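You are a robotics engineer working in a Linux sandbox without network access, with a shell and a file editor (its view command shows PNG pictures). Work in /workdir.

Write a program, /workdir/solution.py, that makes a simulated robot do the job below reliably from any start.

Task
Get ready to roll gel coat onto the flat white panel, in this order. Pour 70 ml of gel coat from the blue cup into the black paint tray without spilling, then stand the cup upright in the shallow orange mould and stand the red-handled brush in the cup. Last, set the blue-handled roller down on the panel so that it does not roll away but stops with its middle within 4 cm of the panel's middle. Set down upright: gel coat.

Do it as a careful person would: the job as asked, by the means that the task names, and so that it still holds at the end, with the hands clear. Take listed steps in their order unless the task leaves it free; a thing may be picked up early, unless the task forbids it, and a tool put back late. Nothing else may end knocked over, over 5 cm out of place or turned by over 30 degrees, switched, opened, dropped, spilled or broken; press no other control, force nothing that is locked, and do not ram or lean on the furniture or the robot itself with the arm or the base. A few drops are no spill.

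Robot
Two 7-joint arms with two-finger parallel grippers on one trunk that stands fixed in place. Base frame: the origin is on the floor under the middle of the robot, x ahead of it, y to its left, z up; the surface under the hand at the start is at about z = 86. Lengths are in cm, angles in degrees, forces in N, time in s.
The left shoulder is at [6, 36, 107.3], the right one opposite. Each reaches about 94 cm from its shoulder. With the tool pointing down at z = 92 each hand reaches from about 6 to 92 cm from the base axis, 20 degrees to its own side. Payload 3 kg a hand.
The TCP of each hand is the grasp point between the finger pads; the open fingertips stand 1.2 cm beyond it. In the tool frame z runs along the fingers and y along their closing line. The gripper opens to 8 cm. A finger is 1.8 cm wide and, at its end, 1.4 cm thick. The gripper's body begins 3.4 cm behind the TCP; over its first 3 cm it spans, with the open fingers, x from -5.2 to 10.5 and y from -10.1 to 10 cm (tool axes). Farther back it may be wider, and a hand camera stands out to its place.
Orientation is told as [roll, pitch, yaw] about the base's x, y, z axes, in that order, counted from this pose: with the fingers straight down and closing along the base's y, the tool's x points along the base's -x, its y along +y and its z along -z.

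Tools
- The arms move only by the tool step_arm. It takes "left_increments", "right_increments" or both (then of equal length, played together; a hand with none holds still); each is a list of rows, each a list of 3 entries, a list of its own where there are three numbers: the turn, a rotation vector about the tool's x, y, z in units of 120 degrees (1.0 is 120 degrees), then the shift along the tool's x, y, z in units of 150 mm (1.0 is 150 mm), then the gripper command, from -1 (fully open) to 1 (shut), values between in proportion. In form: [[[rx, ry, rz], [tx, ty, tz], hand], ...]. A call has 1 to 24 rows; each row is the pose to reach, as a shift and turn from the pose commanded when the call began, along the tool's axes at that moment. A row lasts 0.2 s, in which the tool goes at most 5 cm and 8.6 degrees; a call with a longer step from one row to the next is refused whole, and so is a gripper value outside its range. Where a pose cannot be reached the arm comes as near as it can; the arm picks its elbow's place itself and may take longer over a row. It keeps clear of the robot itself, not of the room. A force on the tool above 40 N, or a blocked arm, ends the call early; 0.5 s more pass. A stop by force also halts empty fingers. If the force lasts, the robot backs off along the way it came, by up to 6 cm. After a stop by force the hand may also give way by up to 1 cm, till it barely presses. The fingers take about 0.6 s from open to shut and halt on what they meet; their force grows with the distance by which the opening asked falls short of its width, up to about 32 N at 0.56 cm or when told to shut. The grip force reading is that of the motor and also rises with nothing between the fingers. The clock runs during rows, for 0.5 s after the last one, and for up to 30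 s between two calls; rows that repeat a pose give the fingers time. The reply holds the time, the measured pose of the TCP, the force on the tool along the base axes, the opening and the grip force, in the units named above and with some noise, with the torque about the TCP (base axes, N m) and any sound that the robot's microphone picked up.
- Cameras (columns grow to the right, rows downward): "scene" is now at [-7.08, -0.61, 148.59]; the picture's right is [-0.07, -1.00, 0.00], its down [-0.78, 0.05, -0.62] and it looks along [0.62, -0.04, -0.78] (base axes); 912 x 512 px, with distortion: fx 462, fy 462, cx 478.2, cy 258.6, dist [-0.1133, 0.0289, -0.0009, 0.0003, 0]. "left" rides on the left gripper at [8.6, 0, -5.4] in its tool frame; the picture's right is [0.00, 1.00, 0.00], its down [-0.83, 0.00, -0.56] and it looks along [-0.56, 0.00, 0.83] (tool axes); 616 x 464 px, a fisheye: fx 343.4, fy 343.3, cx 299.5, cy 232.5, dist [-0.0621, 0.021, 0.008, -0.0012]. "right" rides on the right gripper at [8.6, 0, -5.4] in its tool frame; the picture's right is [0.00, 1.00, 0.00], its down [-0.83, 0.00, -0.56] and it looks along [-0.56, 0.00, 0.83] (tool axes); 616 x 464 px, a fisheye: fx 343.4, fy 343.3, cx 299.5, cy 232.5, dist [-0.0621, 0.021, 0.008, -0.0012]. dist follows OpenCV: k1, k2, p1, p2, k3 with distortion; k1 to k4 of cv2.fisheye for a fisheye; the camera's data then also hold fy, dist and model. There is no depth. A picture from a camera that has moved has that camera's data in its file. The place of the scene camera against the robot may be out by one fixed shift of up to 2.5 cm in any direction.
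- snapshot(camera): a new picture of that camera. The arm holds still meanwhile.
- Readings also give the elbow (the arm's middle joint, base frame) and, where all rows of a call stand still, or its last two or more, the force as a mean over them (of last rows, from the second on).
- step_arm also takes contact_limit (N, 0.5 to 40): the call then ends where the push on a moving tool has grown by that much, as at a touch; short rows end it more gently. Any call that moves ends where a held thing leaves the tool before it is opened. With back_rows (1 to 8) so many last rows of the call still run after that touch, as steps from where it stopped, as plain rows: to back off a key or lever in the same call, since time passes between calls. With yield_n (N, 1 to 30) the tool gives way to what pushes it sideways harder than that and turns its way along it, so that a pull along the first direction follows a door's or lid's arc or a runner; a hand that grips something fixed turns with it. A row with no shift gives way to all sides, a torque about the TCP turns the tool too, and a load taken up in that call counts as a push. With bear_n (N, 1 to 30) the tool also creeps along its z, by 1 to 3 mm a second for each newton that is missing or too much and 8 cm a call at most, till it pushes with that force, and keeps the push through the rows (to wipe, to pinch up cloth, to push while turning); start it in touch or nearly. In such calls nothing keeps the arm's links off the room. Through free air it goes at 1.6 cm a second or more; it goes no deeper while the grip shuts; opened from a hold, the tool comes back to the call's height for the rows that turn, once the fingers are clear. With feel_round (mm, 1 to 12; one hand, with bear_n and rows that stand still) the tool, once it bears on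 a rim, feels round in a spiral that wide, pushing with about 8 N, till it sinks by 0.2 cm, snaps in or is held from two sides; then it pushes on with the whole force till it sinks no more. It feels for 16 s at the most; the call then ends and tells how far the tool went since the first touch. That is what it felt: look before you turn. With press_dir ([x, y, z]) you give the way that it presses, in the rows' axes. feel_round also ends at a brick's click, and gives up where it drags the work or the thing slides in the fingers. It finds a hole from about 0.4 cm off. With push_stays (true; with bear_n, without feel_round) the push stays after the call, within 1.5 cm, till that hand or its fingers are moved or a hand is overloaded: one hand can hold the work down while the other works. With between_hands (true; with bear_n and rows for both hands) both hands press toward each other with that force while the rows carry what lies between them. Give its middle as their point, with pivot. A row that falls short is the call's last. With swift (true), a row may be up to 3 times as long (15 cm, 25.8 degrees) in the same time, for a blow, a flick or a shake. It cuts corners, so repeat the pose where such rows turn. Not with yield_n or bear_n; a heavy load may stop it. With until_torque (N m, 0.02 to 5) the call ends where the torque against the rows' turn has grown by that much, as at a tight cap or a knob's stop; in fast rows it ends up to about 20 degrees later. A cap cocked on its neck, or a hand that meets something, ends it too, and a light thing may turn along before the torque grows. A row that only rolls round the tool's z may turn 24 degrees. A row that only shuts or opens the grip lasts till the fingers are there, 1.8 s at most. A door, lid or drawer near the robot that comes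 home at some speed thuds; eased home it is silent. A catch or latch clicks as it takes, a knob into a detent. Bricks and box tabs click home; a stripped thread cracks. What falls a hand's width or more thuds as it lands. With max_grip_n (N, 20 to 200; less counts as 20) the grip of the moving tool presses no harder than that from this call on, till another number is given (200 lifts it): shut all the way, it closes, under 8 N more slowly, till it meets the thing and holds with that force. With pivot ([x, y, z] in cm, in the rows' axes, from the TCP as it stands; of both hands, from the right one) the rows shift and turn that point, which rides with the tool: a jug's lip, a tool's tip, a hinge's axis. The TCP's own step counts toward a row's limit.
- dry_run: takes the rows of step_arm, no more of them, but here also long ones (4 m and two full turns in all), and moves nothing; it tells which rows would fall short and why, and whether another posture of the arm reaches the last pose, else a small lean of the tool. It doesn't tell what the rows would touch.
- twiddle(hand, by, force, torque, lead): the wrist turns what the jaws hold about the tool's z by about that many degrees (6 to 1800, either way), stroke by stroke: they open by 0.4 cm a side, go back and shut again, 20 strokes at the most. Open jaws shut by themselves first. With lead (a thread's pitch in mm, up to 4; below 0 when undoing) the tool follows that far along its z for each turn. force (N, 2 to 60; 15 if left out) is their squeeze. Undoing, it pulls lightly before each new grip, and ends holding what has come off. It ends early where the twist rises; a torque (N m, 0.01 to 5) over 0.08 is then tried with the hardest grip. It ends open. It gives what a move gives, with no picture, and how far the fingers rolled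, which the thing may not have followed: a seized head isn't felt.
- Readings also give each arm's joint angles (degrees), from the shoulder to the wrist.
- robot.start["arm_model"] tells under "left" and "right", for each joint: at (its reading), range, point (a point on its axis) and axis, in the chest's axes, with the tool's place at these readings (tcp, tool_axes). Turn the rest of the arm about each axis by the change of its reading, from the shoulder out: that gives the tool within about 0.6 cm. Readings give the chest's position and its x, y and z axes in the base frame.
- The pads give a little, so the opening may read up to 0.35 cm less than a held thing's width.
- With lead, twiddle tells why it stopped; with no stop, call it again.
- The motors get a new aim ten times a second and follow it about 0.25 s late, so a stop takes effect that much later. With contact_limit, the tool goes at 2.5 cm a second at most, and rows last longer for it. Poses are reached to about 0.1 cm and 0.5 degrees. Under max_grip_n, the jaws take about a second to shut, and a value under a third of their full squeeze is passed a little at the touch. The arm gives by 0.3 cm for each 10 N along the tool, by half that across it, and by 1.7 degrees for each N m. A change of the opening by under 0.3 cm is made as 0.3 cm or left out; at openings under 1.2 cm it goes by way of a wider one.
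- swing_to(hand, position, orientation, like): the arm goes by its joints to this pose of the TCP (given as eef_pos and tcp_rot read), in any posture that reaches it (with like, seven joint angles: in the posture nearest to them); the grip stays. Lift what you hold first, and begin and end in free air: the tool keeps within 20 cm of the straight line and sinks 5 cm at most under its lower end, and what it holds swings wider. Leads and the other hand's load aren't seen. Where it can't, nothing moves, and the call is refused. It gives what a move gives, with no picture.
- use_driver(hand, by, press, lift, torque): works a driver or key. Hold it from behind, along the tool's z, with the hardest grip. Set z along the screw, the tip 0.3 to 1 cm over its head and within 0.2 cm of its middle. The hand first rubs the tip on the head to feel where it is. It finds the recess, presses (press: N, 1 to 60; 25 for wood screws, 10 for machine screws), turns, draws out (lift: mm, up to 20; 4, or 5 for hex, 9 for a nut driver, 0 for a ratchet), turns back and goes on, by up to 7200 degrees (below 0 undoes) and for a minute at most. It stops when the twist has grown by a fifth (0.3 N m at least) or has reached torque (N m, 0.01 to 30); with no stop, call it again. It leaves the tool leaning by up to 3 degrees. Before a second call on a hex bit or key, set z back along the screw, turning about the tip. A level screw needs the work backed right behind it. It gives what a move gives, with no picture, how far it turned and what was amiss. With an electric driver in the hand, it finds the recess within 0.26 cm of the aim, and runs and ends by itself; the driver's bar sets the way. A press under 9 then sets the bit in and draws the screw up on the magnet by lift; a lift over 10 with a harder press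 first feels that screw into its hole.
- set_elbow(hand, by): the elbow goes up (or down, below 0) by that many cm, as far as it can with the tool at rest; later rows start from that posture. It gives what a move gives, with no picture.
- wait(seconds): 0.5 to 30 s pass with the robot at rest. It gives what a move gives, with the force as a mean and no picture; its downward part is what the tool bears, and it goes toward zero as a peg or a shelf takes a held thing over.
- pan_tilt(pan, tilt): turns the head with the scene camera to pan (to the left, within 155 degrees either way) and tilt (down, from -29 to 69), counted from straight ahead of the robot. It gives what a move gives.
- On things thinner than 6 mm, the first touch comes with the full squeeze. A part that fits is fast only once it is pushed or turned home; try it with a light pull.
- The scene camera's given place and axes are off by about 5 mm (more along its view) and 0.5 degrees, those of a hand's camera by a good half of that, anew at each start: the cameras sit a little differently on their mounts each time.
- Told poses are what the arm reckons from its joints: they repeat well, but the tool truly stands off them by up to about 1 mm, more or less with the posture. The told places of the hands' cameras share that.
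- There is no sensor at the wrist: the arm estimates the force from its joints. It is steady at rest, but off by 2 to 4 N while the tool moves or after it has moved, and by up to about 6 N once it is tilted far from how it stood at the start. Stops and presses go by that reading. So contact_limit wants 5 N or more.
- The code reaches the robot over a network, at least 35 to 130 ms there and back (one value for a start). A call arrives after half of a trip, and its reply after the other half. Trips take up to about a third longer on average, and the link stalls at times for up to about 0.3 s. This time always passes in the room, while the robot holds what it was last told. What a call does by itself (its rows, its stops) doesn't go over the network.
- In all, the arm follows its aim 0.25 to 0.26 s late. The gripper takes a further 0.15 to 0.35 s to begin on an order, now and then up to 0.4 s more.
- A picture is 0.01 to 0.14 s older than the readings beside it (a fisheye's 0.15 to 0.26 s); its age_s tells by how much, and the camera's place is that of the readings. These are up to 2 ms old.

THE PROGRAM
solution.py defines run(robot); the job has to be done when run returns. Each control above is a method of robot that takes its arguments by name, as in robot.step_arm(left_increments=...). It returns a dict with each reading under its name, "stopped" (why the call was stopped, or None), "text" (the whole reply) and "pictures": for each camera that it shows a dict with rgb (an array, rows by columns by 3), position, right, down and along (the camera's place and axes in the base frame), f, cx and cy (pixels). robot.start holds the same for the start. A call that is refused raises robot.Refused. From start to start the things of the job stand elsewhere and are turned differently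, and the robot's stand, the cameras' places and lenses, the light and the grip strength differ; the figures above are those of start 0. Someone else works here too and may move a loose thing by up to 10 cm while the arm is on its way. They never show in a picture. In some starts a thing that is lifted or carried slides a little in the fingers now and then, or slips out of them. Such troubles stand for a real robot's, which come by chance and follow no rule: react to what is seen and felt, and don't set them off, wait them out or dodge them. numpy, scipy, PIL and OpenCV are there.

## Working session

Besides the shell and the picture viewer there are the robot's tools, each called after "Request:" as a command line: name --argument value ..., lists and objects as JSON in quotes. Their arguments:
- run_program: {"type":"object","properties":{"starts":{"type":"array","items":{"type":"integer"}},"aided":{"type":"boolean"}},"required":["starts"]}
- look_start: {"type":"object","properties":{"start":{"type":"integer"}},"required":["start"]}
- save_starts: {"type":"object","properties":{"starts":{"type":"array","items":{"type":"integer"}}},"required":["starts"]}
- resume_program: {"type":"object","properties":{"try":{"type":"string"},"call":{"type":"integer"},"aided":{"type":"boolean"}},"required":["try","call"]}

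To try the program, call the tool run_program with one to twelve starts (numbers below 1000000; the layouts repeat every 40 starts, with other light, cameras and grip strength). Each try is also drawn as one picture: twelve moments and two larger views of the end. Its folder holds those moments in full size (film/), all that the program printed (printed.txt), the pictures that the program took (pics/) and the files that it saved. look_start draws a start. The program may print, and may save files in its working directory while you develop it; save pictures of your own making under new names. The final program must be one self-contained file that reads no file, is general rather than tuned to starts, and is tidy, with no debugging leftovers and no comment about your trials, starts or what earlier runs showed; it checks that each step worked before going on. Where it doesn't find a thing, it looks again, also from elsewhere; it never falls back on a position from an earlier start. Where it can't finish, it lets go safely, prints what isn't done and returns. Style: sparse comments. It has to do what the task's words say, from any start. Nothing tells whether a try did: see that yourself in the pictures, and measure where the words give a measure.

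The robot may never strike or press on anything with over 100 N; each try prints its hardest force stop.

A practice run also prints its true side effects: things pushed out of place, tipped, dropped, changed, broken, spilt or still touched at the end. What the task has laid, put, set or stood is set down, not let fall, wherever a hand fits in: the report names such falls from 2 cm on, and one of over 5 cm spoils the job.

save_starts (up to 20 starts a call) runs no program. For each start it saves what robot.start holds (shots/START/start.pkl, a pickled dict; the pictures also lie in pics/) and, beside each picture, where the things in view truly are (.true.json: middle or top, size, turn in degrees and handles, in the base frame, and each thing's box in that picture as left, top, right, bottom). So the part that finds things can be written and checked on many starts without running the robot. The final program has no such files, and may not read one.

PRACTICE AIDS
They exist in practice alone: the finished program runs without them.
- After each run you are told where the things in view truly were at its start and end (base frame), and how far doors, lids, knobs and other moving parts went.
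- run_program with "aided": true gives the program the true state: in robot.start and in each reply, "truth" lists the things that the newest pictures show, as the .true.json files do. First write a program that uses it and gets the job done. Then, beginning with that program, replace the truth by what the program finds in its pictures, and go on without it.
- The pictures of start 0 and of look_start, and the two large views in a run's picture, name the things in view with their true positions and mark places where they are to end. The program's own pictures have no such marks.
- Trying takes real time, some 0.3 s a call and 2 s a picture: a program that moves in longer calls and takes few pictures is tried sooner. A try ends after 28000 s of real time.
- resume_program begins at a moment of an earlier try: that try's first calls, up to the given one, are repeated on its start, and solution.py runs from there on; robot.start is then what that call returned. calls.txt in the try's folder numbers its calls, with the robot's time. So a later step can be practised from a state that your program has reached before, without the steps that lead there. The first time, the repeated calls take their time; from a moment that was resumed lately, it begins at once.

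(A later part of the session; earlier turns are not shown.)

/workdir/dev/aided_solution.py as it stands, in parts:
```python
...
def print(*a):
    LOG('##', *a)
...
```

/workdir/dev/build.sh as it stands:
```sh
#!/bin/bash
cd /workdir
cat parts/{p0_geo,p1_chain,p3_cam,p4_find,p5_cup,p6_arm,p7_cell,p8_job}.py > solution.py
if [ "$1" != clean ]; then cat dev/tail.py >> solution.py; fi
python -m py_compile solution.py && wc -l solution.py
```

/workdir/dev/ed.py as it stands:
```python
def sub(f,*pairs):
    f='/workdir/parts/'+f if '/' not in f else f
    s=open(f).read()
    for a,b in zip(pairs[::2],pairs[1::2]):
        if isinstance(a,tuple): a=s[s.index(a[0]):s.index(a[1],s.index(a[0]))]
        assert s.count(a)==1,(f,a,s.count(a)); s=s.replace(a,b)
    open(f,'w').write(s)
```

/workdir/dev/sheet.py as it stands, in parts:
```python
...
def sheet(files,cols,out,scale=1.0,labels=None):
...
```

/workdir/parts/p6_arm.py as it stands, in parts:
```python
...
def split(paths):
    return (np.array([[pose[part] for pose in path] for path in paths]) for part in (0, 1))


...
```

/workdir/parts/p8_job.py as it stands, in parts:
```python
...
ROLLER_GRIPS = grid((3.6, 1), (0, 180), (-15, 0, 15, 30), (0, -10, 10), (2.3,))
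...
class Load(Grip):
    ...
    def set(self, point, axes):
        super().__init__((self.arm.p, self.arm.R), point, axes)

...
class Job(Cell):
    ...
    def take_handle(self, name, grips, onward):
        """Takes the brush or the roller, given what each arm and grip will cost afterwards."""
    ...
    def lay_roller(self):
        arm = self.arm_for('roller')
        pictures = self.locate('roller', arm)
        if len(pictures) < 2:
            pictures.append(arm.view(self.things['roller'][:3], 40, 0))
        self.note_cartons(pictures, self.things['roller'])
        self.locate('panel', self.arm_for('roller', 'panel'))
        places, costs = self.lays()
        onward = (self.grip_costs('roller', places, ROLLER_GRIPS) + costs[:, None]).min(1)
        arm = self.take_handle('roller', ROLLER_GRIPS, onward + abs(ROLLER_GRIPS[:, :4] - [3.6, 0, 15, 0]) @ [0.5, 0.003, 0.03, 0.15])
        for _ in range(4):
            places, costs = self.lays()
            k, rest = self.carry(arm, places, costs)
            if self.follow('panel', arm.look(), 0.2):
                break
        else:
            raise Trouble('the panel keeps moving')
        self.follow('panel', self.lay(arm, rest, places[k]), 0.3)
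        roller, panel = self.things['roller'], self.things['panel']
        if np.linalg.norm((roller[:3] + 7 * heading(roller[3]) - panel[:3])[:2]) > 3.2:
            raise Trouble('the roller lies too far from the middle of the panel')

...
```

View /workdir/dev/a.png

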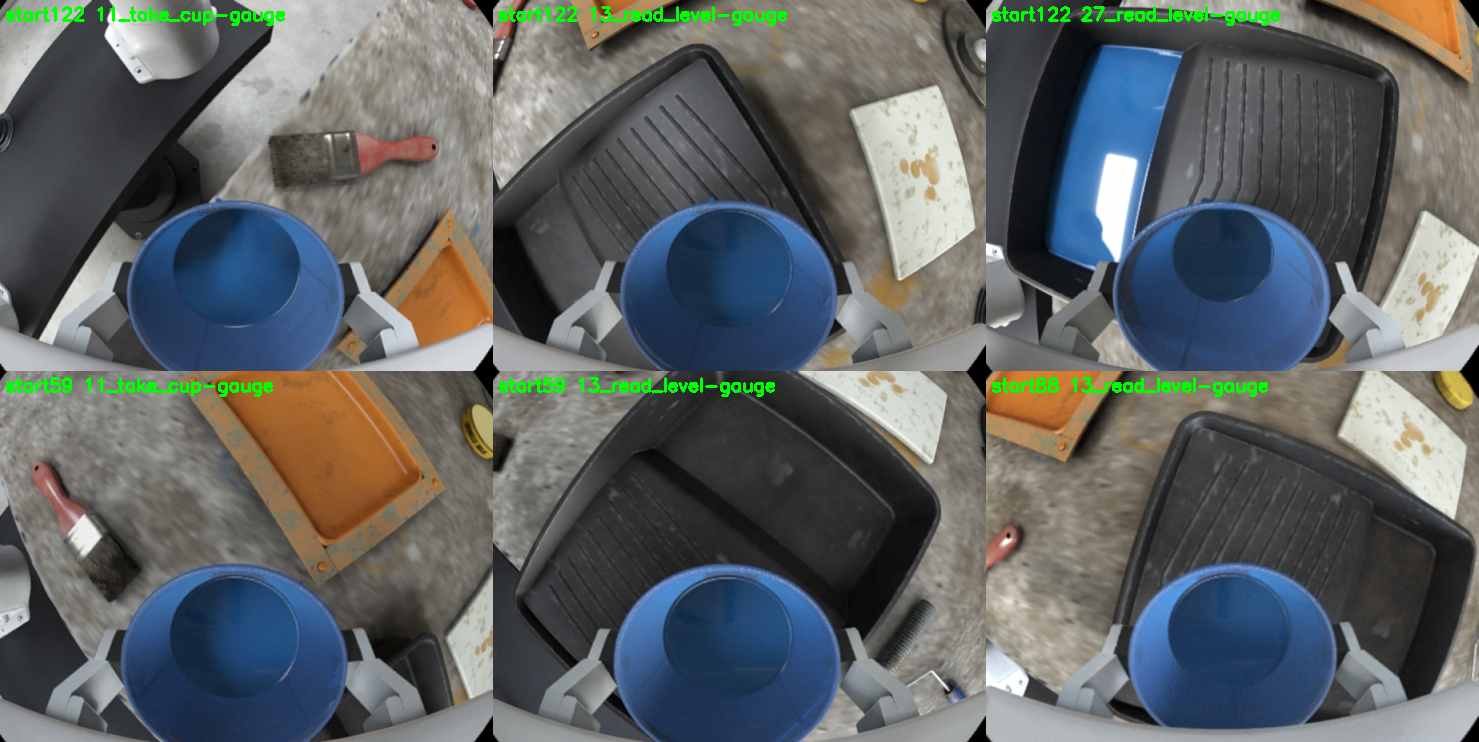

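```bash
cd /workdir; cat dev/mc.py | head -150; dev/build.sh clean; awk 'length>130{print FILENAME": "FNR": "length}' parts/*.py; python -m pyflakes solution.py 2>&1 | head
```

```text
import sys,os; os.environ['OMP_NUM_THREADS']='1'; os.environ['OPENBLAS_NUM_THREADS']='1'
exec(open('/workdir/dev/data.py').read())
import inspect,io,contextlib
OFF={0:(0,0),1:(-10,5),2:(0,0),3:(0,-5),4:(-5,-5),5:(0,0),6:(-5,-5),7:(10,0),8:(-10,5),9:(-10,0),10:(0,-5),11:(0,0),12:(-5,5),13:(-5,5),14:(10,5),15:(-5,-5),16:(5,5),17:(0,-5),18:(10,5),19:(-5,-5),20:(10,5),21:(-5,0),22:(-10,-5),23:(-10,0),24:(-10,5)}
def fixed(s):
    B={'fan':(102.5,-8.1,-105,13.4,11,126),'jug':(83.3,53,100,8.6,6,100.5),'mc1':(84.5,39,0,3.7,3.7,96),'mc2':(86.5,29,0,3.7,3.7,96),
       'flap':(66,-74,-30,13,11,100),'carton':(70,-92,0,18,16,104),'degas':(85,80,0,14,16,112),'pump':(101,28,0,6,6,116),'wall':(130,0,0,18,150,200)}
    return {k:(x+OFF[s][0],y+OFF[s][1],*r) for k,(x,y,*r) in B.items()}
def box(n,pose):
    l,w,h,a=BULK[n]; return (*(pose[:2]+a*heading(pose[3])[:2]),pose[3],l,w,pose[2]+h)
def foot(n,pose):
    x,y,yaw,l,w,_=box(n,pose); return placed(grid(np.linspace(-l,l,9),np.linspace(-w,w,7)),np.array([x,y,86.,yaw]),0.5)
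def layout(s,seed):
    if seed>=200:
        W=layout(s,0); rng=np.random.default_rng(seed*100+s)
        for _ in range(60):
            new=W['brush']+np.r_[0,rng.uniform(-8,8),0,rng.uniform(-45,45)]; new[0]=26.5+OFF[s][0]+rng.uniform(2.5,8)
            if (s,seed)==(22,200): new=np.array([21,24.9,86,15.])
            if gap(foot('brush',new),[box(k,v) for k,v in W.items() if k not in('brush','cup')]).min()>0.5 and gap(foot('brush',new),[box('cup',W['cup'])]).min()>2: W['brush']=new; break
        return W
    if seed>=100: return disturbed(s,seed)
    T=tr(json.load(open(f'/workdir/shots/{s}/pics/000_scene.true.json'))['things'])
    W={n:np.r_[T[n]['centre'][:2],86.,T[n]['yaw']] for n in ('cup','tray','mould','brush','roller','panel')}
    W['roller'][:3]-=7*heading(W['roller'][3])
    rng=np.random.default_rng(seed*100+s)
    for n in list(W)*(seed>0):
        for _ in range(40):
            d,a={'cup':(8,0),'tray':(3,12),'mould':(4,12),'brush':(7,180),'roller':(7,180),'panel':(3,20)}[n]
            new=W[n]+np.r_[rng.uniform(-d,d,2),0,rng.uniform(-a,a)+(n in('tray','panel','mould'))*90*rng.integers(4)]
            if n=='roller': new[:3]+=7*(heading(W[n][3])-heading(new[3]))
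            pts=foot(n,new)
            if gap(pts,[box(k,v) for k,v in W.items() if k!=n]+list(fixed(s).values())).min()>(2.5 if n=='cup' else 1) and pts[:,0].min()>25.5+OFF[s][0] and (n!='panel' or new[0]<79+OFF[s][0]) and (n!='mould' or new[0]<67+OFF[s][0]): W[n]=new; break
    return W
def disturbed(s,seed):
    W=layout(s,0); rng=np.random.default_rng(seed*100+s)
    for n in ('cup','brush','roller'):
        for _ in range(40):
            new=W[n]+np.r_[rng.uniform(4,10)*heading(rng.uniform(0,360)),rng.uniform(-20,20)]; pts=foot(n,new)
            if gap(pts,[box(k,v) for k,v in W.items() if k!=n]+list(fixed(s).values())).min()>(2.5 if n=='cup' else 1.5) and pts[:,0].mean()>27+OFF[s][0]: W[n]=new; break
    return W
class Fake:
    class Refused(Exception): pass
    def __init__(s,k,W):
        s.start=pickle.load(open(f'/workdir/shots/{k}/start.pkl','rb')); s.W=W; s.off=OFF[k]; s.fix=fixed(k); s.C={a:Chain(s.start,a) for a in('left','right')}
        s.q={a:s.C[a].q0.copy()[None] for a in s.C}; s.w={'left':8.,'right':8.}; s.t=0; s.near={}; s.held={}; s.log=[]
    def pose(s,a): p,R,*_=s.C[a].forward(s.q[a]); return p[0],R[0]
    def state(s,stopped=None):
        r={'stopped':stopped,'clock':s.t}
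        for a in s.C:
            p,R=s.pose(a); r.update({a+'_eef_pos':p,a+'_tcp_rot':Rot.from_matrix(R@AT_ZERO).as_euler('xyz',degrees=True),a+'_joint angles':s.q[a][0],a+'_gripper_width':s.w[a]})
        return r
    def ik(s,a,q,p,R):
        C=s.C[a]
        for k in range(6):
            t,Rn,pts,ax=C.forward(q); e=np.r_[(p-t[0])/100,Rot.from_matrix(R@Rn[0].T).as_rotvec()*0.5]
            if np.linalg.norm(e)<3e-4: break
            J=np.c_[np.cross(ax[0],t[0]-pts[0])/100,ax[0]*0.5].T; free=np.ones(7)
            for _ in range(2):
                Jf=J*free; d=np.degrees(Jf.T@np.linalg.solve(Jf@Jf.T+1e-5*np.eye(6),e)); hit=(q[0]+d>C.hi)|(q[0]+d<C.lo)
                if not hit.any(): break
                free[hit]=0
            q=np.clip(q+d/max(1,abs(d).max()/12),C.lo,C.hi)
        return q,np.linalg.norm(e)*100
    def rowsof(s,kw):
        a='left' if 'left_increments' in kw else 'right'; return a,kw[a+'_increments']
    def dry_run(s,**kw):
        a,rows=s.rowsof(kw); p,R=s.pose(a); q=s.q[a]; last=np.zeros(6)
        if len(rows)>24: raise s.Refused('rows')
        for i,(rv,t,g) in enumerate(rows):
            x=np.r_[np.array(rv)*120,np.array(t)*15]; n=int(max(np.linalg.norm((x-last)[:3])/9,np.linalg.norm((x-last)[3:])/5))+1
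            for y in np.linspace(last,x,n+1)[1:]: q,e=s.ik(a,q,p+R@y[3:],R@Rot.from_rotvec(y[:3],degrees=True).as_matrix())
            last=x
            t_,R_,*_=s.C[a].forward(q)
            if np.linalg.norm((t_[0]+BODY@R_[0].T-s.C[a].shoulder*[1,-1,1])[:,:2],axis=1).min()<14.8: e=9
            if e>0.3: s.log.append(f'dry short {i}/{len(rows)} {q[0].round()} {s.where()}'); return {'would fall short':1}
        return {}
    def where(s):
        f=sys._getframe(); out=[]
        while f:
            if f.f_code.co_name in('view','park','pick','over_tray','read_level','tip','stand_cup','stand_brush','lay_roller','pour','put_back','go','release','lower','shift') or f.f_code.co_name.startswith('re_'): out.append(f.f_code.co_name)
            f=f.f_back
        return '<'.join(out)
    def step_arm(s,**kw):
        a,rows=s.rowsof(kw); p,R=s.pose(a); lp,lR=p,R; arm=s.job.arms[a=='right']; wh=s.where()
        if len(rows)>24: raise s.Refused('rows')
        for rv,t,g in rows:
            P,RR=p+R@np.array(t)*15,R@Rot.from_rotvec(np.array(rv)*120,degrees=True).as_matrix()
            if np.linalg.norm(P-lp)>5 or between(lR,RR)>8.6: raise s.Refused('row too long %.1f %.1f'%(np.linalg.norm(P-lp),between(lR,RR)))
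            lp,lR=P,RR; s.q[a],e=s.ik(a,s.q[a],P,RR); s.t+=0.2
            if e>0.5: s.log.append(f'short {e:.1f} {s.q[a][0].round()} {wh}')
            s.check(a,arm,wh)
        s.t+=1; want=4*(1-g)
        if want==0 and a not in s.held:
            n=min(('cup','brush','roller'),key=lambda n:np.linalg.norm((s.W[n][:3]-lp)[:2])); pose=s.W[n]
            s.held[a]=n,(pose[:3]-lp)@lR,lR.T@turn(UP,pose[3]); s.w[a]=7.1 if n=='cup' else 5.1 if n=='brush' and (lp-pose[:3])@heading(pose[3])>0 else 3.0 if n=='brush' and (lp-pose[:3])@heading(pose[3])<-6 else 2.3
        elif want>0:
            s.w[a]=want; s.held.pop(a,None)
        return s.state()
    def check(s,a,arm,wh):
        t,R,pts,_=s.C[a].forward(s.q[a]); t,R,pts=t[0],R[0],pts[0]
        held=s.held.get(a,[None])[0]
        if held:
            _,o,A=s.held[a]; s.W[held]=np.r_[t+R@o,bearing(R@A[:,0])]; s.up=getattr(s,'up',{}); s.up[held]=abs((R@A)[2,0])>0.7
        boxes=dict(s.fix); boxes['bench']=(75,0,0,50,150,86)
        for n,pose in s.W.items():
            if n!=held: boxes[n]=(*s.W['cup'][:2],0,4,4,109) if n=='brush' and getattr(s,'up',{}).get(n) else box(n,pose)
        links=np.concatenate([np.linspace(pts[3],pts[5],5),[t-18*R[:,2]]])
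        groups={'body':(t+BODY@R.T,0),'link':(links,7),'tips':(t+finger_points(s.w[a])@R.T,0)}
        if held and 'go' in wh and arm.load: groups['load']=(t+(arm.load.point+(grid((-5.7,6),(-1,1),(-1,)).tolist()+grid((19,),(-6,6),(-1,)).tolist() if held=='roller' else HULLS[held][0])@arm.load.axes.T)@R.T,0)
        for g,(P,r) in groups.items():
            for n,b in boxes.items():
                if g=='tips' and (n in('bench','panel') or n in wh or 'go' not in wh and n in('cup','brush','roller')) or g=='body' and n=='cup' and 'stand_brush' not in wh and 'go' not in wh: continue
                if n=='brush' and 'release<stand_brush' in wh: continue
                d=gap(P,[b]).min()-r
                if d<0.3 and d<s.near.get((g,n),(9,))[0]: s.near[g,n]=(round(float(d),1),wh)
    def swing_to(s,hand,position,orientation,like): s.q[hand]=np.array([like]); s.t+=2; return s.state()
    def wait(s,seconds): s.t+=seconds; return s.state()
    def pan_tilt(s,**k): return s.state()
class Sim(Job):
    amount=134.
    def truth(s,n): return s.robot.W['cup' if n=='cup in mould' else n]*[1,1,0,1]+[0,0,s.foot(n,s.robot.W['cup' if n=='cup in mould' else n]),0]
    def survey(s,p): s.things={n:s.truth(n) for n in s.robot.W}; s.front=27+s.robot.off[0]
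    def head_picture(s): return None
    def guesses(s,n):
        yield from [s.things.pop(n)[:3]]*2
        s.robot.log.insert(0,'GUESS '+n)
        yield from [s.truth(n)[:3]]*2
    def cup_from_head(s): return None
    def spot(s,p,n,place): return s.truth(n)
    def follow(s,n,*a,**k): return True
    def note_cartons(s,p,place):
        spots=np.pad(grid(*[np.arange(-30,31,2)]*2),((0,0),(0,1)))+[*place[:2],90]
        spots=spots[gap(spots,[s.robot.fix['flap']])<0.5]; spots=spots[np.argsort(np.linalg.norm(spots-place[:3],axis=1))]
        s.cartons=[(x,y,0,1.2,1.2,102) for x,y,_ in spots]
    def draw_out(s,arm,span):
        p=arm.p; Job.draw_out(s,arm,span)
        if np.linalg.norm(arm.p-p)>1: s.robot.near['draw']=(arm.p-p).round()[:2].tolist()
    def gauge(s,arm,*a): return SimpleNamespace(amount=s.amount,sure=True,slid=False,support=110)
    def lay(s,*a):
        if 'shift' in s.robot.where(): s.robot.near['shift',a[0].load.name]=a[0].side
        return Job.lay(s,*a)
    def tip(s,*a):
        if a[0].side=='right': s.robot.near['pour']='right'
        s.amount=74 if s.amount>100 else 64; return Job.tip(s,*a)
Arm.snapshot=lambda s,rest=0:None; Arm.look=lambda s:None
Arm.lower=lambda s,p,R,slack=1:s.move(p,R,2)
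camera_mount=lambda *a:np.zeros(6)
_cal=Arm.calibrate
def cal(s,place):
    with suppress(AttributeError): _cal(s,place)
1425 solution.py
parts/p8_job.py: 403: 134
python3.13: No module named pyflakes
```

```bash
cd /workdir; python - <<'E'
import sys; sys.path.insert(0,'/workdir/dev')
from ed import sub
sub('p8_job.py', """        arm = self.take_handle('roller', ROLLER_GRIPS, onward + abs(ROLLER_GRIPS[:, :4] - [3.6, 0, 15, 0]) @ [0.5, 0.003, 0.03, 0.15])
""", """        oddness = abs(ROLLER_GRIPS[:, :4] - [3.6, 0, 15, 0]) @ [0.5, 0.003, 0.03, 0.15]
        arm = self.take_handle('roller', ROLLER_GRIPS, onward + oddness)
""")
E
dev/build.sh clean; python - <<'E'
import ast,re,collections
src=open('/workdir/solution.py').read(); t=ast.parse(src)
words=collections.Counter(re.findall(r'[A-Za-z_]\w*',src))
names=set()
for n in ast.walk(t):
    if isinstance(n,(ast.FunctionDef,ast.ClassDef)): names.add(n.name)
    if isinstance(n,ast.Name) and isinstance(n.ctx,ast.Store): names.add(n.id)
    if isinstance(n,ast.Attribute) and isinstance(n.ctx,ast.Store): names.add(n.attr)
    if isinstance(n,ast.alias): names.add(n.asname or n.name)
print([n for n in names if words[n]<2])
for f in ast.walk(t):
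    if isinstance(f,ast.FunctionDef):
        st={n.id for n in ast.walk(f) if isinstance(n,ast.Name) and isinstance(n.ctx,ast.Store)}|{a.arg for a in f.args.args}
        ld={n.id for n in ast.walk(f) if isinstance(n,ast.Name) and isinstance(n.ctx,ast.Load)}
        u=st-ld-{'_','self'}
        if u: print(f.name,u)
E
grep -n "print(\|open(\|#" solution.py; (timeout 560 python dev/mc.py "[(k,s) for k in range(25) for s in (101,102,103)]" 2>&1 | grep -vE " ok  " | tail -30)
```

```text
1426 solution.py
[]
262:# An outline at a height in one of a picture's maps; foot scales it where the sides show too, radius rounds its edge.
433:        # Colour differences in linear light are free of the white glint on the meniscus.
502:# Points on the gripper's body, its camera and the wrist, in the tool frame.
507:# The convex parts of what a hand may hold.
806:# Half length, half width and height of the room that a thing takes, and how far that lies ahead of its pose.
819:def footprint(name, pose):
886:        self.front = min((footprint(*thing)[:, 0].min() for thing in self.things.items()), default=0.0)
956:# How far along the tray the middle of its well lies; the ribs are on the other side.
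958:# The gel is thick and stops running some degrees of tilt past the brim; till that lead is measured, a low one is taken.
960:# Grips on a lying handle: how far along it, the hand's turn from it, its lean, its roll, and the handle's width there.
963:# Where else they may be taken just to lay them handier.
965:# How much wider than a handle the jaws open.
1057:            self.draw_out(arm, footprint(name, pose))
1187:                print(f'Poured {self.filled - amount:.0f} ml.')
1263:        spans = np.array([footprint(name, place) for place in places])
1422:        print(f'Not done: {"; ".join(left)} ({reason}).' if left else 'All done.')
      cu(29,19,70) tr(42,-8,96) mo(56,35,-90) br(26,38,155) ro(25,-38,-20) pa(67,-15,176)
      cu(55,8,12) tr(32,-15,7) mo(56,30,-90) br(31,39,106) ro(30,-49,10) pa(61,-18,172)
      cu(54,15,-50) tr(42,-13,-179) mo(58,41,-89) br(31,34,95) ro(70,-30,-100) pa(74,-5,2)
      cu(37,9,-56) tr(39,-18,173) mo(62,18,85) br(25,29,-76) ro(40,-63,83) pa(69,-23,-179)
      cu(51,17,-174) tr(58,-13,-9) mo(76,26,-91) br(48,31,170) ro(59,-42,-10) pa(87,-13,0)
      cu(39,17,23) tr(40,-11,3) mo(62,30,-90) br(32,37,138) ro(61,-36,-128) pa(73,2,170)
75 of 75
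```

Request:
run_program --starts '[25,26,27,28,29]'

```text
start 25: the program ran to its end; ended at 417 s after 248 calls; force stops 0; side effects: none; picture: runs/034_start25/film.png
truly, at the start (base frame, cm): gel coat cup middle [54.7, 14.7, 91.0], turned 84.0 degrees; paint tray middle [40.6, -11.3, 89.2], turned 164.0 degrees; mould top [54.5, 37.7, 86.6], turned -176.0 degrees; laminating brush middle [34.0, 20.0, 86.8], turned -90.0 degrees; resin roller middle [51.6, -53.2, 87.2], turned -173.0 degrees; fibreglass panel middle [72.0, -18.0, 86.6], turned 0.0 degrees; hatch mould middle [54.5, 37.7, 87.3], turned -176.0 degrees; mixing cup middle [81.5, 29.0, 91.0], turned -90.0 degrees; mixing cup middle [79.5, 39.0, 91.0], turned -90.0 degrees; resin jug middle [78.3, 53.0, 93.2], turned 100.0 degrees; catalyst pump middle [102.4, 30.0, 113.1], slid to -0.0 (shut 0.0, open 1.3); wax tin middle [90.5, 9.0, 87.5], turned -90.0 degrees
truly, at the end (base frame, cm): gel coat cup middle [54.7, 37.7, 91.6], turned 110.0 degrees; paint tray middle [40.6, -11.3, 89.2], turned 164.0 degrees; mould top [54.5, 37.7, 86.6], turned -176.0 degrees; laminating brush middle [54.7, 38.0, 98.0], turned 86.0 degrees; resin roller middle [71.1, -16.0, 88.4], turned -55.0 degrees; fibreglass panel middle [72.0, -18.0, 86.6], turned 0.0 degrees; front carton flap middle [42.0, -95.3, 97.9], turned to 214.2 degrees (shut 0.0, open 190.0); left carton flap middle [64.1, -70.0, 99.0], turned to 200.2 degrees (shut 0.0, open 190.0); rubber mallet middle [38.0, -84.7, 88.6], turned -94.0 degrees
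truly, parts that move: catalyst pump slides from 0 (shut) to 13 (open) mm: -0 at the start, -0 to -0 on the way, -0 at the end; vent cock turns from 0 (shut) to 90 (open) degrees: 0 at the start, 0 to 0 on the way, 0 at the end; pump switch turns from 0 (shut) to 90 (open) degrees: 0 at the start, 0 to 0 on the way, 0 at the end; left carton flap turns from 0 (shut) to 190 (open) degrees: 200.2 at the start, 200.2 to 200.2 on the way, 200.2 at the end; roller drum turns from 0 (shut) to 360 (open) degrees: 0.9 at the start, -2.4 to 1.1 on the way, -2.4 at the end; front carton flap turns from 0 (shut) to 190 (open) degrees: 214.2 at the start, 214.2 to 214.2 on the way, 214.2 at the end; resin scale tare button slides from 0 (shut) to 2 (open) mm: -0 at the start, -0 to -0 on the way, -0 at the end; fume fan vanes turns from 0 (shut) to 180 (open) degrees: 0 at the start, 0 to 0 on the way, 0 at the end
Poured 71 ml.
All done.

start 26: the program ran to its end; ended at 490 s after 287 calls; force stops 0; side effects: none; picture: runs/034_start26/film.png
truly, at the start (base frame, cm): gel coat cup middle [53.3, 7.3, 91.0], turned 50.0 degrees; paint tray middle [42.7, -15.7, 89.2], turned -178.0 degrees; mould top [52.6, 48.8, 86.6], turned 10.0 degrees; laminating brush middle [58.8, 24.6, 86.8], turned 158.0 degrees; resin roller middle [46.5, -44.0, 87.2], turned -170.0 degrees; fibreglass panel middle [79.1, -8.9, 86.6], turned -3.0 degrees; hatch mould middle [52.6, 48.8, 87.3], turned 10.0 degrees; mixing cup middle [84.5, 39.0, 91.0], turned -90.0 degrees; mixing cup middle [86.5, 29.0, 91.0], turned -90.0 degrees; resin jug middle [83.3, 53.0, 93.2], turned 100.0 degrees
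truly, at the end (base frame, cm): gel coat cup middle [52.9, 48.7, 91.6], turned 55.0 degrees; paint tray middle [42.7, -15.7, 89.2], turned -178.0 degrees; mould top [52.6, 48.8, 86.6], turned 10.0 degrees; laminating brush middle [52.9, 48.4, 98.0], turned -74.0 degrees; resin roller middle [78.4, -6.8, 88.4], turned -58.0 degrees; fibreglass panel middle [79.1, -8.9, 86.6], turned -3.0 degrees; front carton flap middle [47.0, -95.3, 97.9], turned to 214.2 degrees (shut 0.0, open 190.0)
truly, parts that move: vice jaw slides from 0 (shut) to 80 (open) mm: 0 at the start, 0 to 0 on the way, 0 at the end; left carton flap turns from 0 (shut) to 190 (open) degrees: 200.2 at the start, 200.2 to 200.2 on the way, 200.2 at the end; roller drum turns from 0 (shut) to 360 (open) degrees: 0.9 at the start, 0.9 to 2.6 on the way, 2.6 at the end; front carton flap turns from 0 (shut) to 190 (open) degrees: 214.2 at the start, 214.2 to 214.2 on the way, 214.2 at the end; vent cock turns from 0 (shut) to 90 (open) degrees: 0 at the start, 0 to 0 on the way, 0 at the end; pump switch turns from 0 (shut) to 90 (open) degrees: 0 at the start, 0 to 0 on the way, 0 at the end; fume fan vanes turns from 0 (shut) to 180 (open) degrees: 0 at the start, 0 to 0 on the way, 0 at the end; fume fan speed dial turns from 0 (shut) to 120 (open) degrees: 0 at the start, 0 to 0 on the way, 0 at the end
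Poured 68 ml.
All done.

start 27: the program ran to its end; ended at 521 s after 322 calls; force stops 0; side effects: none; picture: runs/034_start27/film.png
truly, at the start (base frame, cm): gel coat cup middle [31.6, 6.3, 91.0], turned -132.0 degrees; paint tray middle [45.0, -20.0, 89.2], turned -90.0 degrees; mould top [61.5, 25.0, 86.6], turned -90.0 degrees; laminating brush middle [44.4, 22.5, 86.8], turned 103.0 degrees; resin roller middle [52.3, -58.5, 87.2], turned -17.0 degrees; fibreglass panel middle [72.0, -23.0, 86.6], turned 0.0 degrees; fume fan vanes middle [93.5, -12.1, 112.5], turned to 0.0 degrees (shut 0.0, open 180.0); hatch mould middle [61.5, 25.0, 87.3], turned -90.0 degrees
truly, at the end (base frame, cm): gel coat cup middle [61.7, 24.7, 91.6], turned -128.0 degrees; paint tray middle [45.0, -20.0, 89.2], turned -90.0 degrees; mould top [61.5, 25.0, 86.6], turned -90.0 degrees; laminating brush middle [61.2, 26.6, 97.8], turned -73.0 degrees; resin roller middle [71.1, -21.2, 88.4], turned -55.0 degrees; fibreglass panel middle [72.0, -23.0, 86.6], turned 0.0 degrees; left carton flap middle [64.1, -75.0, 99.0], turned to 200.2 degrees (shut 0.0, open 190.0); front carton flap middle [42.0, -100.3, 97.9], turned to 214.2 degrees (shut 0.0, open 190.0)
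truly, parts that move: fume fan vanes turns from 0 (shut) to 180 (open) degrees: 0 at the start, 0 to 0 on the way, 0 at the end; vent cock turns from 0 (shut) to 90 (open) degrees: 0 at the start, 0 to 0 on the way, 0 at the end; pump switch turns from 0 (shut) to 90 (open) degrees: 0 at the start, 0 to 0 on the way, 0 at the end; vice jaw slides from 0 (shut) to 80 (open) mm: 0 at the start, 0 to 0 on the way, 0 at the end; left carton flap turns from 0 (shut) to 190 (open) degrees: 200.2 at the start, 200.2 to 200.2 on the way, 200.2 at the end; roller drum turns from 0 (shut) to 360 (open) degrees: 0.9 at the start, 0.9 to 19.7 on the way, 19.7 at the end; front carton flap turns from 0 (shut) to 190 (open) degrees: 214.2 at the start, 214.2 to 214.2 on the way, 214.2 at the end; catalyst pump slides from 0 (shut) to 13 (open) mm: -0 at the start, -0 to -0 on the way, -0 at the end
Poured 72 ml.
All done.

start 28: the program ran to its end; ended at 415 s after 241 calls; force stops 0; side effects: none; picture: runs/034_start28/film.png
truly, at the start (base frame, cm): gel coat cup middle [54.5, 18.6, 91.0], turned 3.0 degrees; paint tray middle [46.0, -6.4, 89.2], turned 91.0 degrees; mould top [71.5, 40.0, 86.6], turned -90.0 degrees; laminating brush middle [50.5, 35.0, 86.8], turned -125.0 degrees; resin roller middle [58.6, -38.3, 87.2], turned -26.0 degrees; fibreglass panel middle [79.2, 1.6, 86.6], turned -1.0 degrees; hatch mould middle [71.5, 40.0, 87.3], turned -90.0 degrees
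truly, at the end (base frame, cm): gel coat cup middle [71.6, 39.4, 91.6], turned 13.0 degrees; paint tray middle [46.0, -6.4, 89.2], turned 91.0 degrees; mould top [71.5, 40.0, 86.6], turned -90.0 degrees; laminating brush middle [71.6, 39.4, 98.0], turned -26.0 degrees; resin roller middle [77.8, 0.6, 88.4], turned 54.0 degrees; fibreglass panel middle [79.2, 1.6, 86.6], turned -1.0 degrees; front carton flap middle [52.0, -85.3, 97.9], turned to 214.2 degrees (shut 0.0, open 190.0); rubber mallet middle [48.0, -74.7, 88.6], turned -94.0 degrees
truly, parts that move: left carton flap turns from 0 (shut) to 190 (open) degrees: 200.2 at the start, 200.2 to 200.2 on the way, 200.2 at the end; roller drum turns from 0 (shut) to 360 (open) degrees: 0.9 at the start, -1 to 35.7 on the way, 35.7 at the end; front carton flap turns from 0 (shut) to 190 (open) degrees: 214.2 at the start, 214.2 to 214.2 on the way, 214.2 at the end; catalyst pump slides from 0 (shut) to 13 (open) mm: -0 at the start, -0 to -0 on the way, -0 at the end; resin scale tare button slides from 0 (shut) to 2 (open) mm: -0 at the start, -0 to -0 on the way, -0 at the end; fume fan vanes turns from 0 (shut) to 180 (open) degrees: 0 at the start, 0 to 0 on the way, 0 at the end; fume fan speed dial turns from 0 (shut) to 120 (open) degrees: 0 at the start, 0 to 0 on the way, 0 at the end; back carton flap turns from 0 (shut) to 190 (open) degrees: 6.7 at the start, 6.7 to 6.7 on the way, 6.7 at the end
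Poured 72 ml.
All done.

start 29: the program ran to its end; ended at 764 s after 462 calls; force stops 0; side effects: none; picture: runs/034_start29/film.png
truly, at the start (base frame, cm): gel coat cup middle [61.5, 19.4, 91.0], turned -102.0 degrees; paint tray middle [36.0, -3.9, 89.2], turned 94.0 degrees; mould top [61.5, 40.0, 86.6], turned -90.0 degrees; laminating brush middle [31.5, 43.7, 86.8], turned 94.0 degrees; resin roller middle [55.0, -37.2, 87.2], turned 99.0 degrees; fibreglass panel middle [68.1, -9.5, 86.6], turned 39.0 degrees; hatch mould middle [61.5, 40.0, 87.3], turned -90.0 degrees; roller drum middle [53.6, -25.0, 87.2], turned to 0.9 degrees (shut 0.0, open 360.0); mixing cup middle [81.5, 39.0, 91.0], turned -90.0 degrees
truly, at the end (base frame, cm): gel coat cup middle [61.2, 39.6, 91.6], turned -110.0 degrees; paint tray middle [36.0, -3.9, 89.2], turned 94.0 degrees; mould top [61.5, 40.0, 86.6], turned -90.0 degrees; laminating brush middle [61.2, 39.5, 98.0], turned -41.0 degrees; resin roller middle [66.5, -8.5, 88.4], turned -16.0 degrees; fibreglass panel middle [68.1, -9.5, 86.6], turned 39.0 degrees; front carton flap middle [42.0, -85.3, 97.9], turned to 214.2 degrees (shut 0.0, open 190.0); rubber mallet middle [38.0, -74.7, 88.6], turned -94.0 degrees; left carton flap middle [64.1, -60.0, 99.0], turned to 200.2 degrees (shut 0.0, open 190.0); wiring bag middle [63.3, -77.2, 96.7]
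truly, parts that move: roller drum turns from 0 (shut) to 360 (open) degrees: 0.9 at the start, -0.6 to 22.4 on the way, 20.8 at the end; left carton flap turns from 0 (shut) to 190 (open) degrees: 200.2 at the start, 200.2 to 200.2 on the way, 200.2 at the end; back carton flap turns from 0 (shut) to 190 (open) degrees: 6.7 at the start, 6.7 to 6.7 on the way, 6.7 at the end; front carton flap turns from 0 (shut) to 190 (open) degrees: 214.2 at the start, 214.2 to 214.2 on the way, 214.2 at the end; catalyst pump slides from 0 (shut) to 13 (open) mm: -0 at the start, -0 to -0 on the way, -0 at the end; resin scale tare button slides from 0 (shut) to 2 (open) mm: -0 at the start, -0 to -0 on the way, -0 at the end; fume fan vanes turns from 0 (shut) to 180 (open) degrees: 0 at the start, 0 to 0 on the way, 0 at the end; fume fan speed dial turns from 0 (shut) to 120 (open) degrees: 0 at the start, 0 to 0 on the way, 0 at the end
Poured 71 ml.
All done.
```

View /workdir/runs/034_start27/film.png

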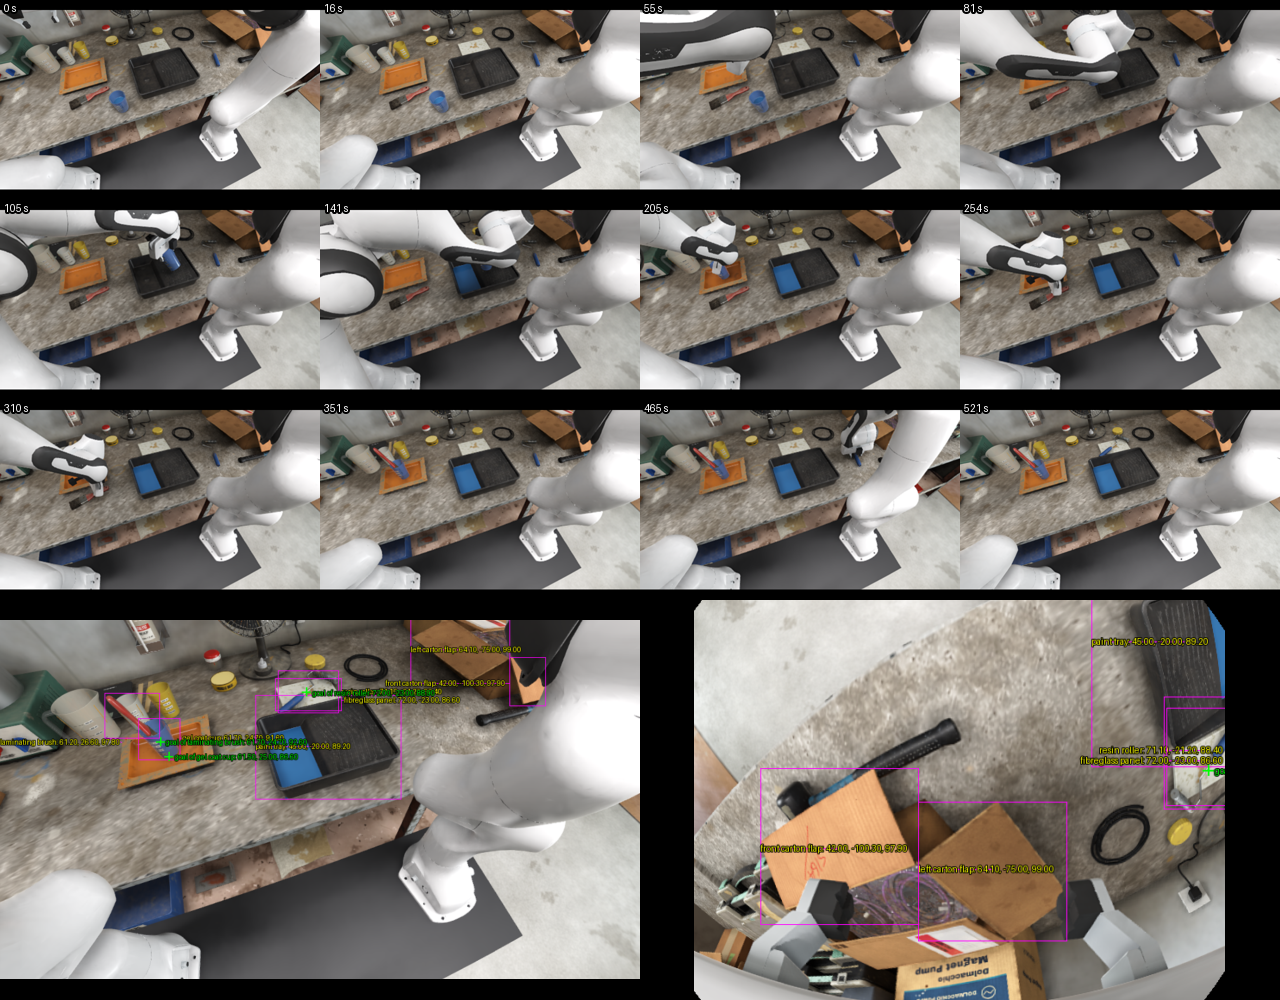

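View /workdir/runs/034_start29/film.png

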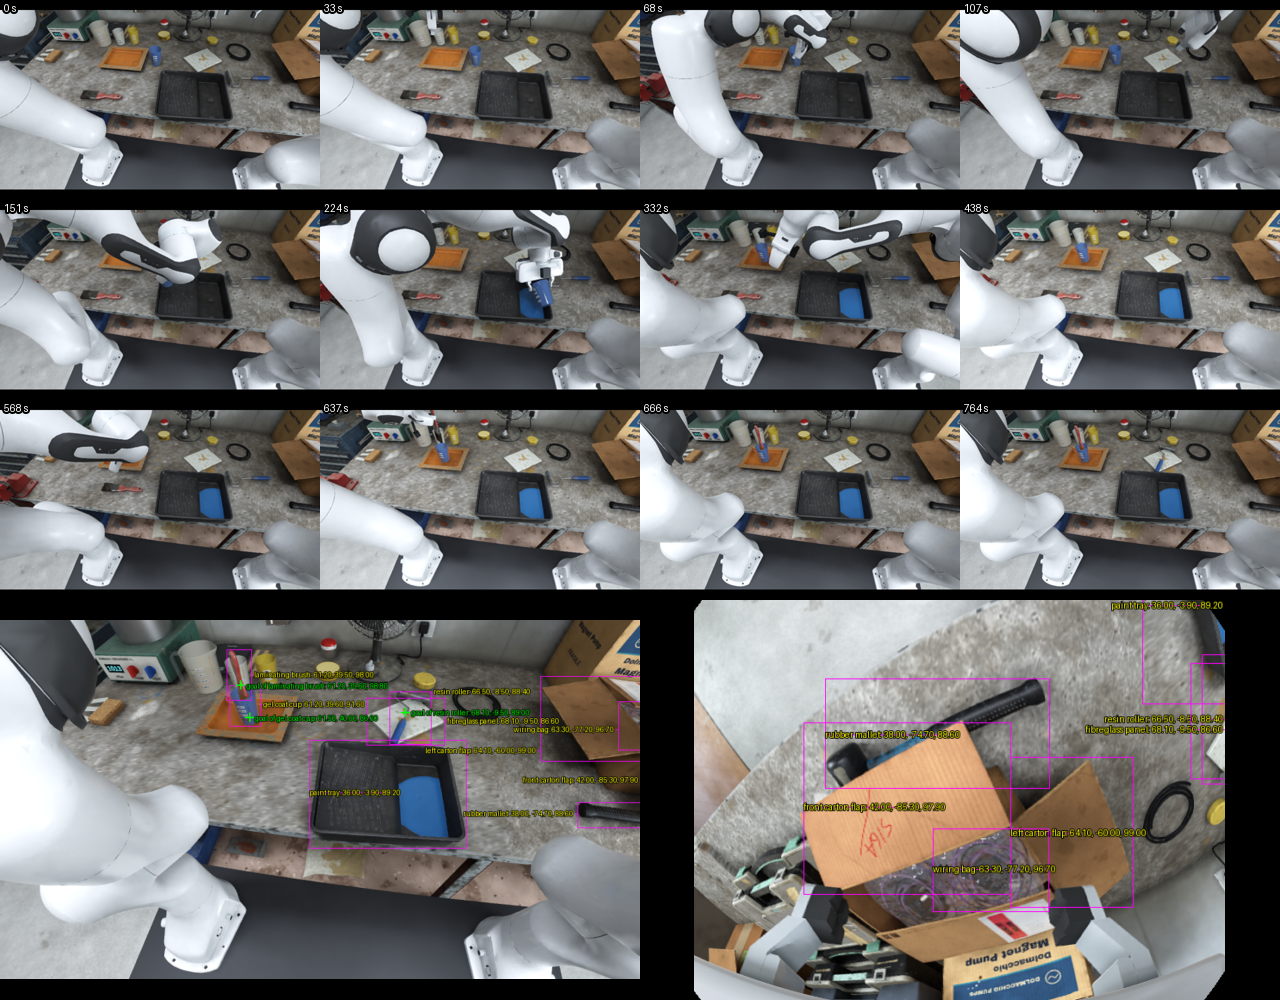

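```bash
cd /workdir; head -5 runs/034_start29/calls.txt; for s in 25 26 27 28 29; do echo "== $s"; grep -iE "stop|refus|left the|thud" runs/034_start$s/calls.txt | cut -c1-220 | head -12; done
```

```text
1 0.1 s dry_run
2 4.2 s step_arm
3 6.7 s swing_to
4 6.8 s dry_run
5 9.8 s step_arm
== 25
== 26
== 27
== 28
== 29
```

```bash
cd /workdir; ls runs/034_start29/ runs/034_start29/pics | tr '\n' ' ' | cut -c1-2500; echo; grep -n snapshot runs/034_start29/calls.txt | awk '{printf "%s@%s ",$1,$2}'; cat dev/sheet.py
```

```text
runs/034_start29/: calls.txt film film.png pics printed.txt solution.py  runs/034_start29/pics: 000_left.json 000_left.png 000_right.json 000_right.png 000_scene.json 000_scene.png 010_scene.json 010_scene.png 015_left.json 015_left.png 022_left.json 022_left.png 028_left.json 028_left.png 033_left.json 033_left.png 043_left.json 043_left.png 049_left.json 049_left.png 055_left.json 055_left.png 058_left.json 058_left.png 063_left.json 063_left.png 086_left.json 086_left.png 092_left.json 092_left.png 097_left.json 097_left.png 103_left.json 103_left.png 106_left.json 106_left.png 111_left.json 111_left.png 116_left.json 116_left.png 122_left.json 122_left.png 126_left.json 126_left.png 131_left.json 131_left.png 137_left.json 137_left.png 148_left.json 148_left.png 153_left.json 153_left.png 159_left.json 159_left.png 169_left.json 169_left.png 174_left.json 174_left.png 180_left.json 180_left.png 182_left.json 182_left.png 185_left.json 185_left.png 193_left.json 193_left.png 197_left.json 197_left.png 202_left.json 202_left.png 208_scene.json 208_scene.png 215_right.json 215_right.png 221_right.json 221_right.png 230_right.json 230_right.png 261_left.json 261_left.png 265_left.json 265_left.png 271_scene.json 271_scene.png 281_right.json 281_right.png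 285_right.json 285_right.png 317_left.json 317_left.png 321_left.json 321_left.png 326_scene.json 326_scene.png 336_right.json 336_right.png 339_right.json 339_right.png 361_right.json 361_right.png 377_left.json 377_left.png 380_left.json 380_left.png 402_left.json 402_left.png 406_left.json 406_left.png 412_scene.json 412_scene.png 421_left.json 421_left.png 424_left.json 424_left.png 436_left.json 436_left.png 437_scene.json 437_scene.png 440_left.json 440_left.png 441_scene.json 441_scene.png 448_left.json 448_left.png 453_scene.json 453_scene.png 458_right.json 458_right.png 463_right.json 463_right.png 469_right.json 469_right.png 476_right.json 476_right.png 480_right.json 480_right.png 491_right.json 491_right.png 502_right.json 502_right.png 

8:8@14.5 12:12@21.9 18:18@30.1 23:23@36.2 27:27@40.8 35:35@51.3 40:40@57.1 45:45@62.5 48:48@64.8 52:52@69.2 70:70@102.8 75:75@109.9 79:79@114.0 84:84@119.2 87:87@121.4 91:91@126.0 95:95@133.2 100:100@141.8 104:104@147.3 108:108@153.2 113:113@162.1 122:122@191.2 126:126@197.0 131:131@205.9 140:140@235.0 144:144@240.8 149:149@249.4 151:151@251.1 154:154@254.8 161:161@266.2 165:165@269.9 170:170@274.9 175:175@283.0 182:182@296.4 187:187@302.7 196:196@309.4 224:224@361.9 228:228@366.7 233:233@373.1 243:243@392.6 246:246@395.7 276:276@446.3 280:280@450.0 285:285@456.3 295:295@476.1 298:298@480.0 317:317@519.0 332:332@549.5 335:335@552.5 356:356@590.7 360:360@594.2 365:365@602.7 374:374@617.9 377:377@620.9 388:388@640.1 389:389@640.3 392:392@643.2 393:393@643.3 400:400@657.9 405:405@665.7 410:410@672.7 415:415@679.1 421:421@689.0 428:428@700.3 431:431@703.3 442:442@721.0 452:452@745.1 import sys,cv2,numpy as np
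def sheet(files,cols,out,scale=1.0,labels=None):
    ims=[cv2.imread(f) if isinstance(f,str) else f for f in files]
    ims=[cv2.resize(i,None,fx=scale,fy=scale,interpolation=cv2.INTER_AREA if scale<1 else cv2.INTER_CUBIC) for i in ims]
    h=max(i.shape[0] for i in ims);w=max(i.shape[1] for i in ims)
    rows=(len(ims)+cols-1)//cols
    S=np.zeros((rows*h,cols*w,3),np.uint8)
    for k,i in enumerate(ims):
        i=i.copy()
        if labels: cv2.putText(i,str(labels[k]),(5,20),0,0.6,(0,255,0),2)
        S[k//cols*h:k//cols*h+i.shape[0],k%cols*w:k%cols*w+i.shape[1]]=i
    cv2.imwrite(out,S)
```

```bash
cd /workdir; cat > dev/pics.py <<'E'
import sys,glob; sys.path.insert(0,'/workdir/dev')
from sheet import *
D,lo,hi=sys.argv[1],int(sys.argv[2]),int(sys.argv[3]); cols=int(sys.argv[4]); sc=float(sys.argv[5])
fs=[f for f in sorted(glob.glob(f'/workdir/runs/{D}/pics/*.png')) if lo<=int(f.split('/')[-1][:3])<=hi and (len(sys.argv)>6 or 'scene' not in f)]
sheet(fs,cols,'/workdir/dev/a.png',sc,[f.split('/')[-1][:-4] for f in fs])
E
python dev/pics.py 034_start29 197 425 5 0.5; sed -n 196,250p runs/034_start29/calls.txt | awk '{printf "%s:%s@%s ",$1,$4,$2}'
```

```text
196:snapshot@309.4 197:step_arm@311.9 198:dry_run@312.0 199:step_arm@315.1 200:step_arm@318.1 201:step_arm@321.1 202:swing_to@322.4 203:step_arm@325.3 204:wait@326.9 205:step_arm@328.6 206:wait@330.2 207:step_arm@332.0 208:swing_to@332.8 209:swing_to@333.6 210:dry_run@333.7 211:step_arm@337.1 212:swing_to@338.4 213:swing_to@340.1 214:swing_to@341.6 215:step_arm@345.0 216:step_arm@348.2 217:swing_to@349.7 218:step_arm@352.9 219:dry_run@353.1 220:step_arm@356.0 221:step_arm@359.0 222:swing_to@360.7 223:wait@361.8 224:snapshot@361.9 225:dry_run@362.2 226:step_arm@365.6 227:wait@366.6 228:snapshot@366.7 229:dry_run@367.0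 230:step_arm@369.3 231:step_arm@371.3 232:swing_to@373.0 233:snapshot@373.1 234:step_arm@375.3 235:dry_run@375.4 236:step_arm@378.5 237:step_arm@381.7 238:step_arm@384.7 239:swing_to@386.1 240:step_arm@389.1 241:step_arm@391.5 242:wait@392.6 243:snapshot@392.6 244:step_arm@394.5 245:wait@395.6 246:snapshot@395.7 247:step_arm@396.6 248:step_arm@398.4 249:step_arm@400.5 250:step_arm@402.1 
```

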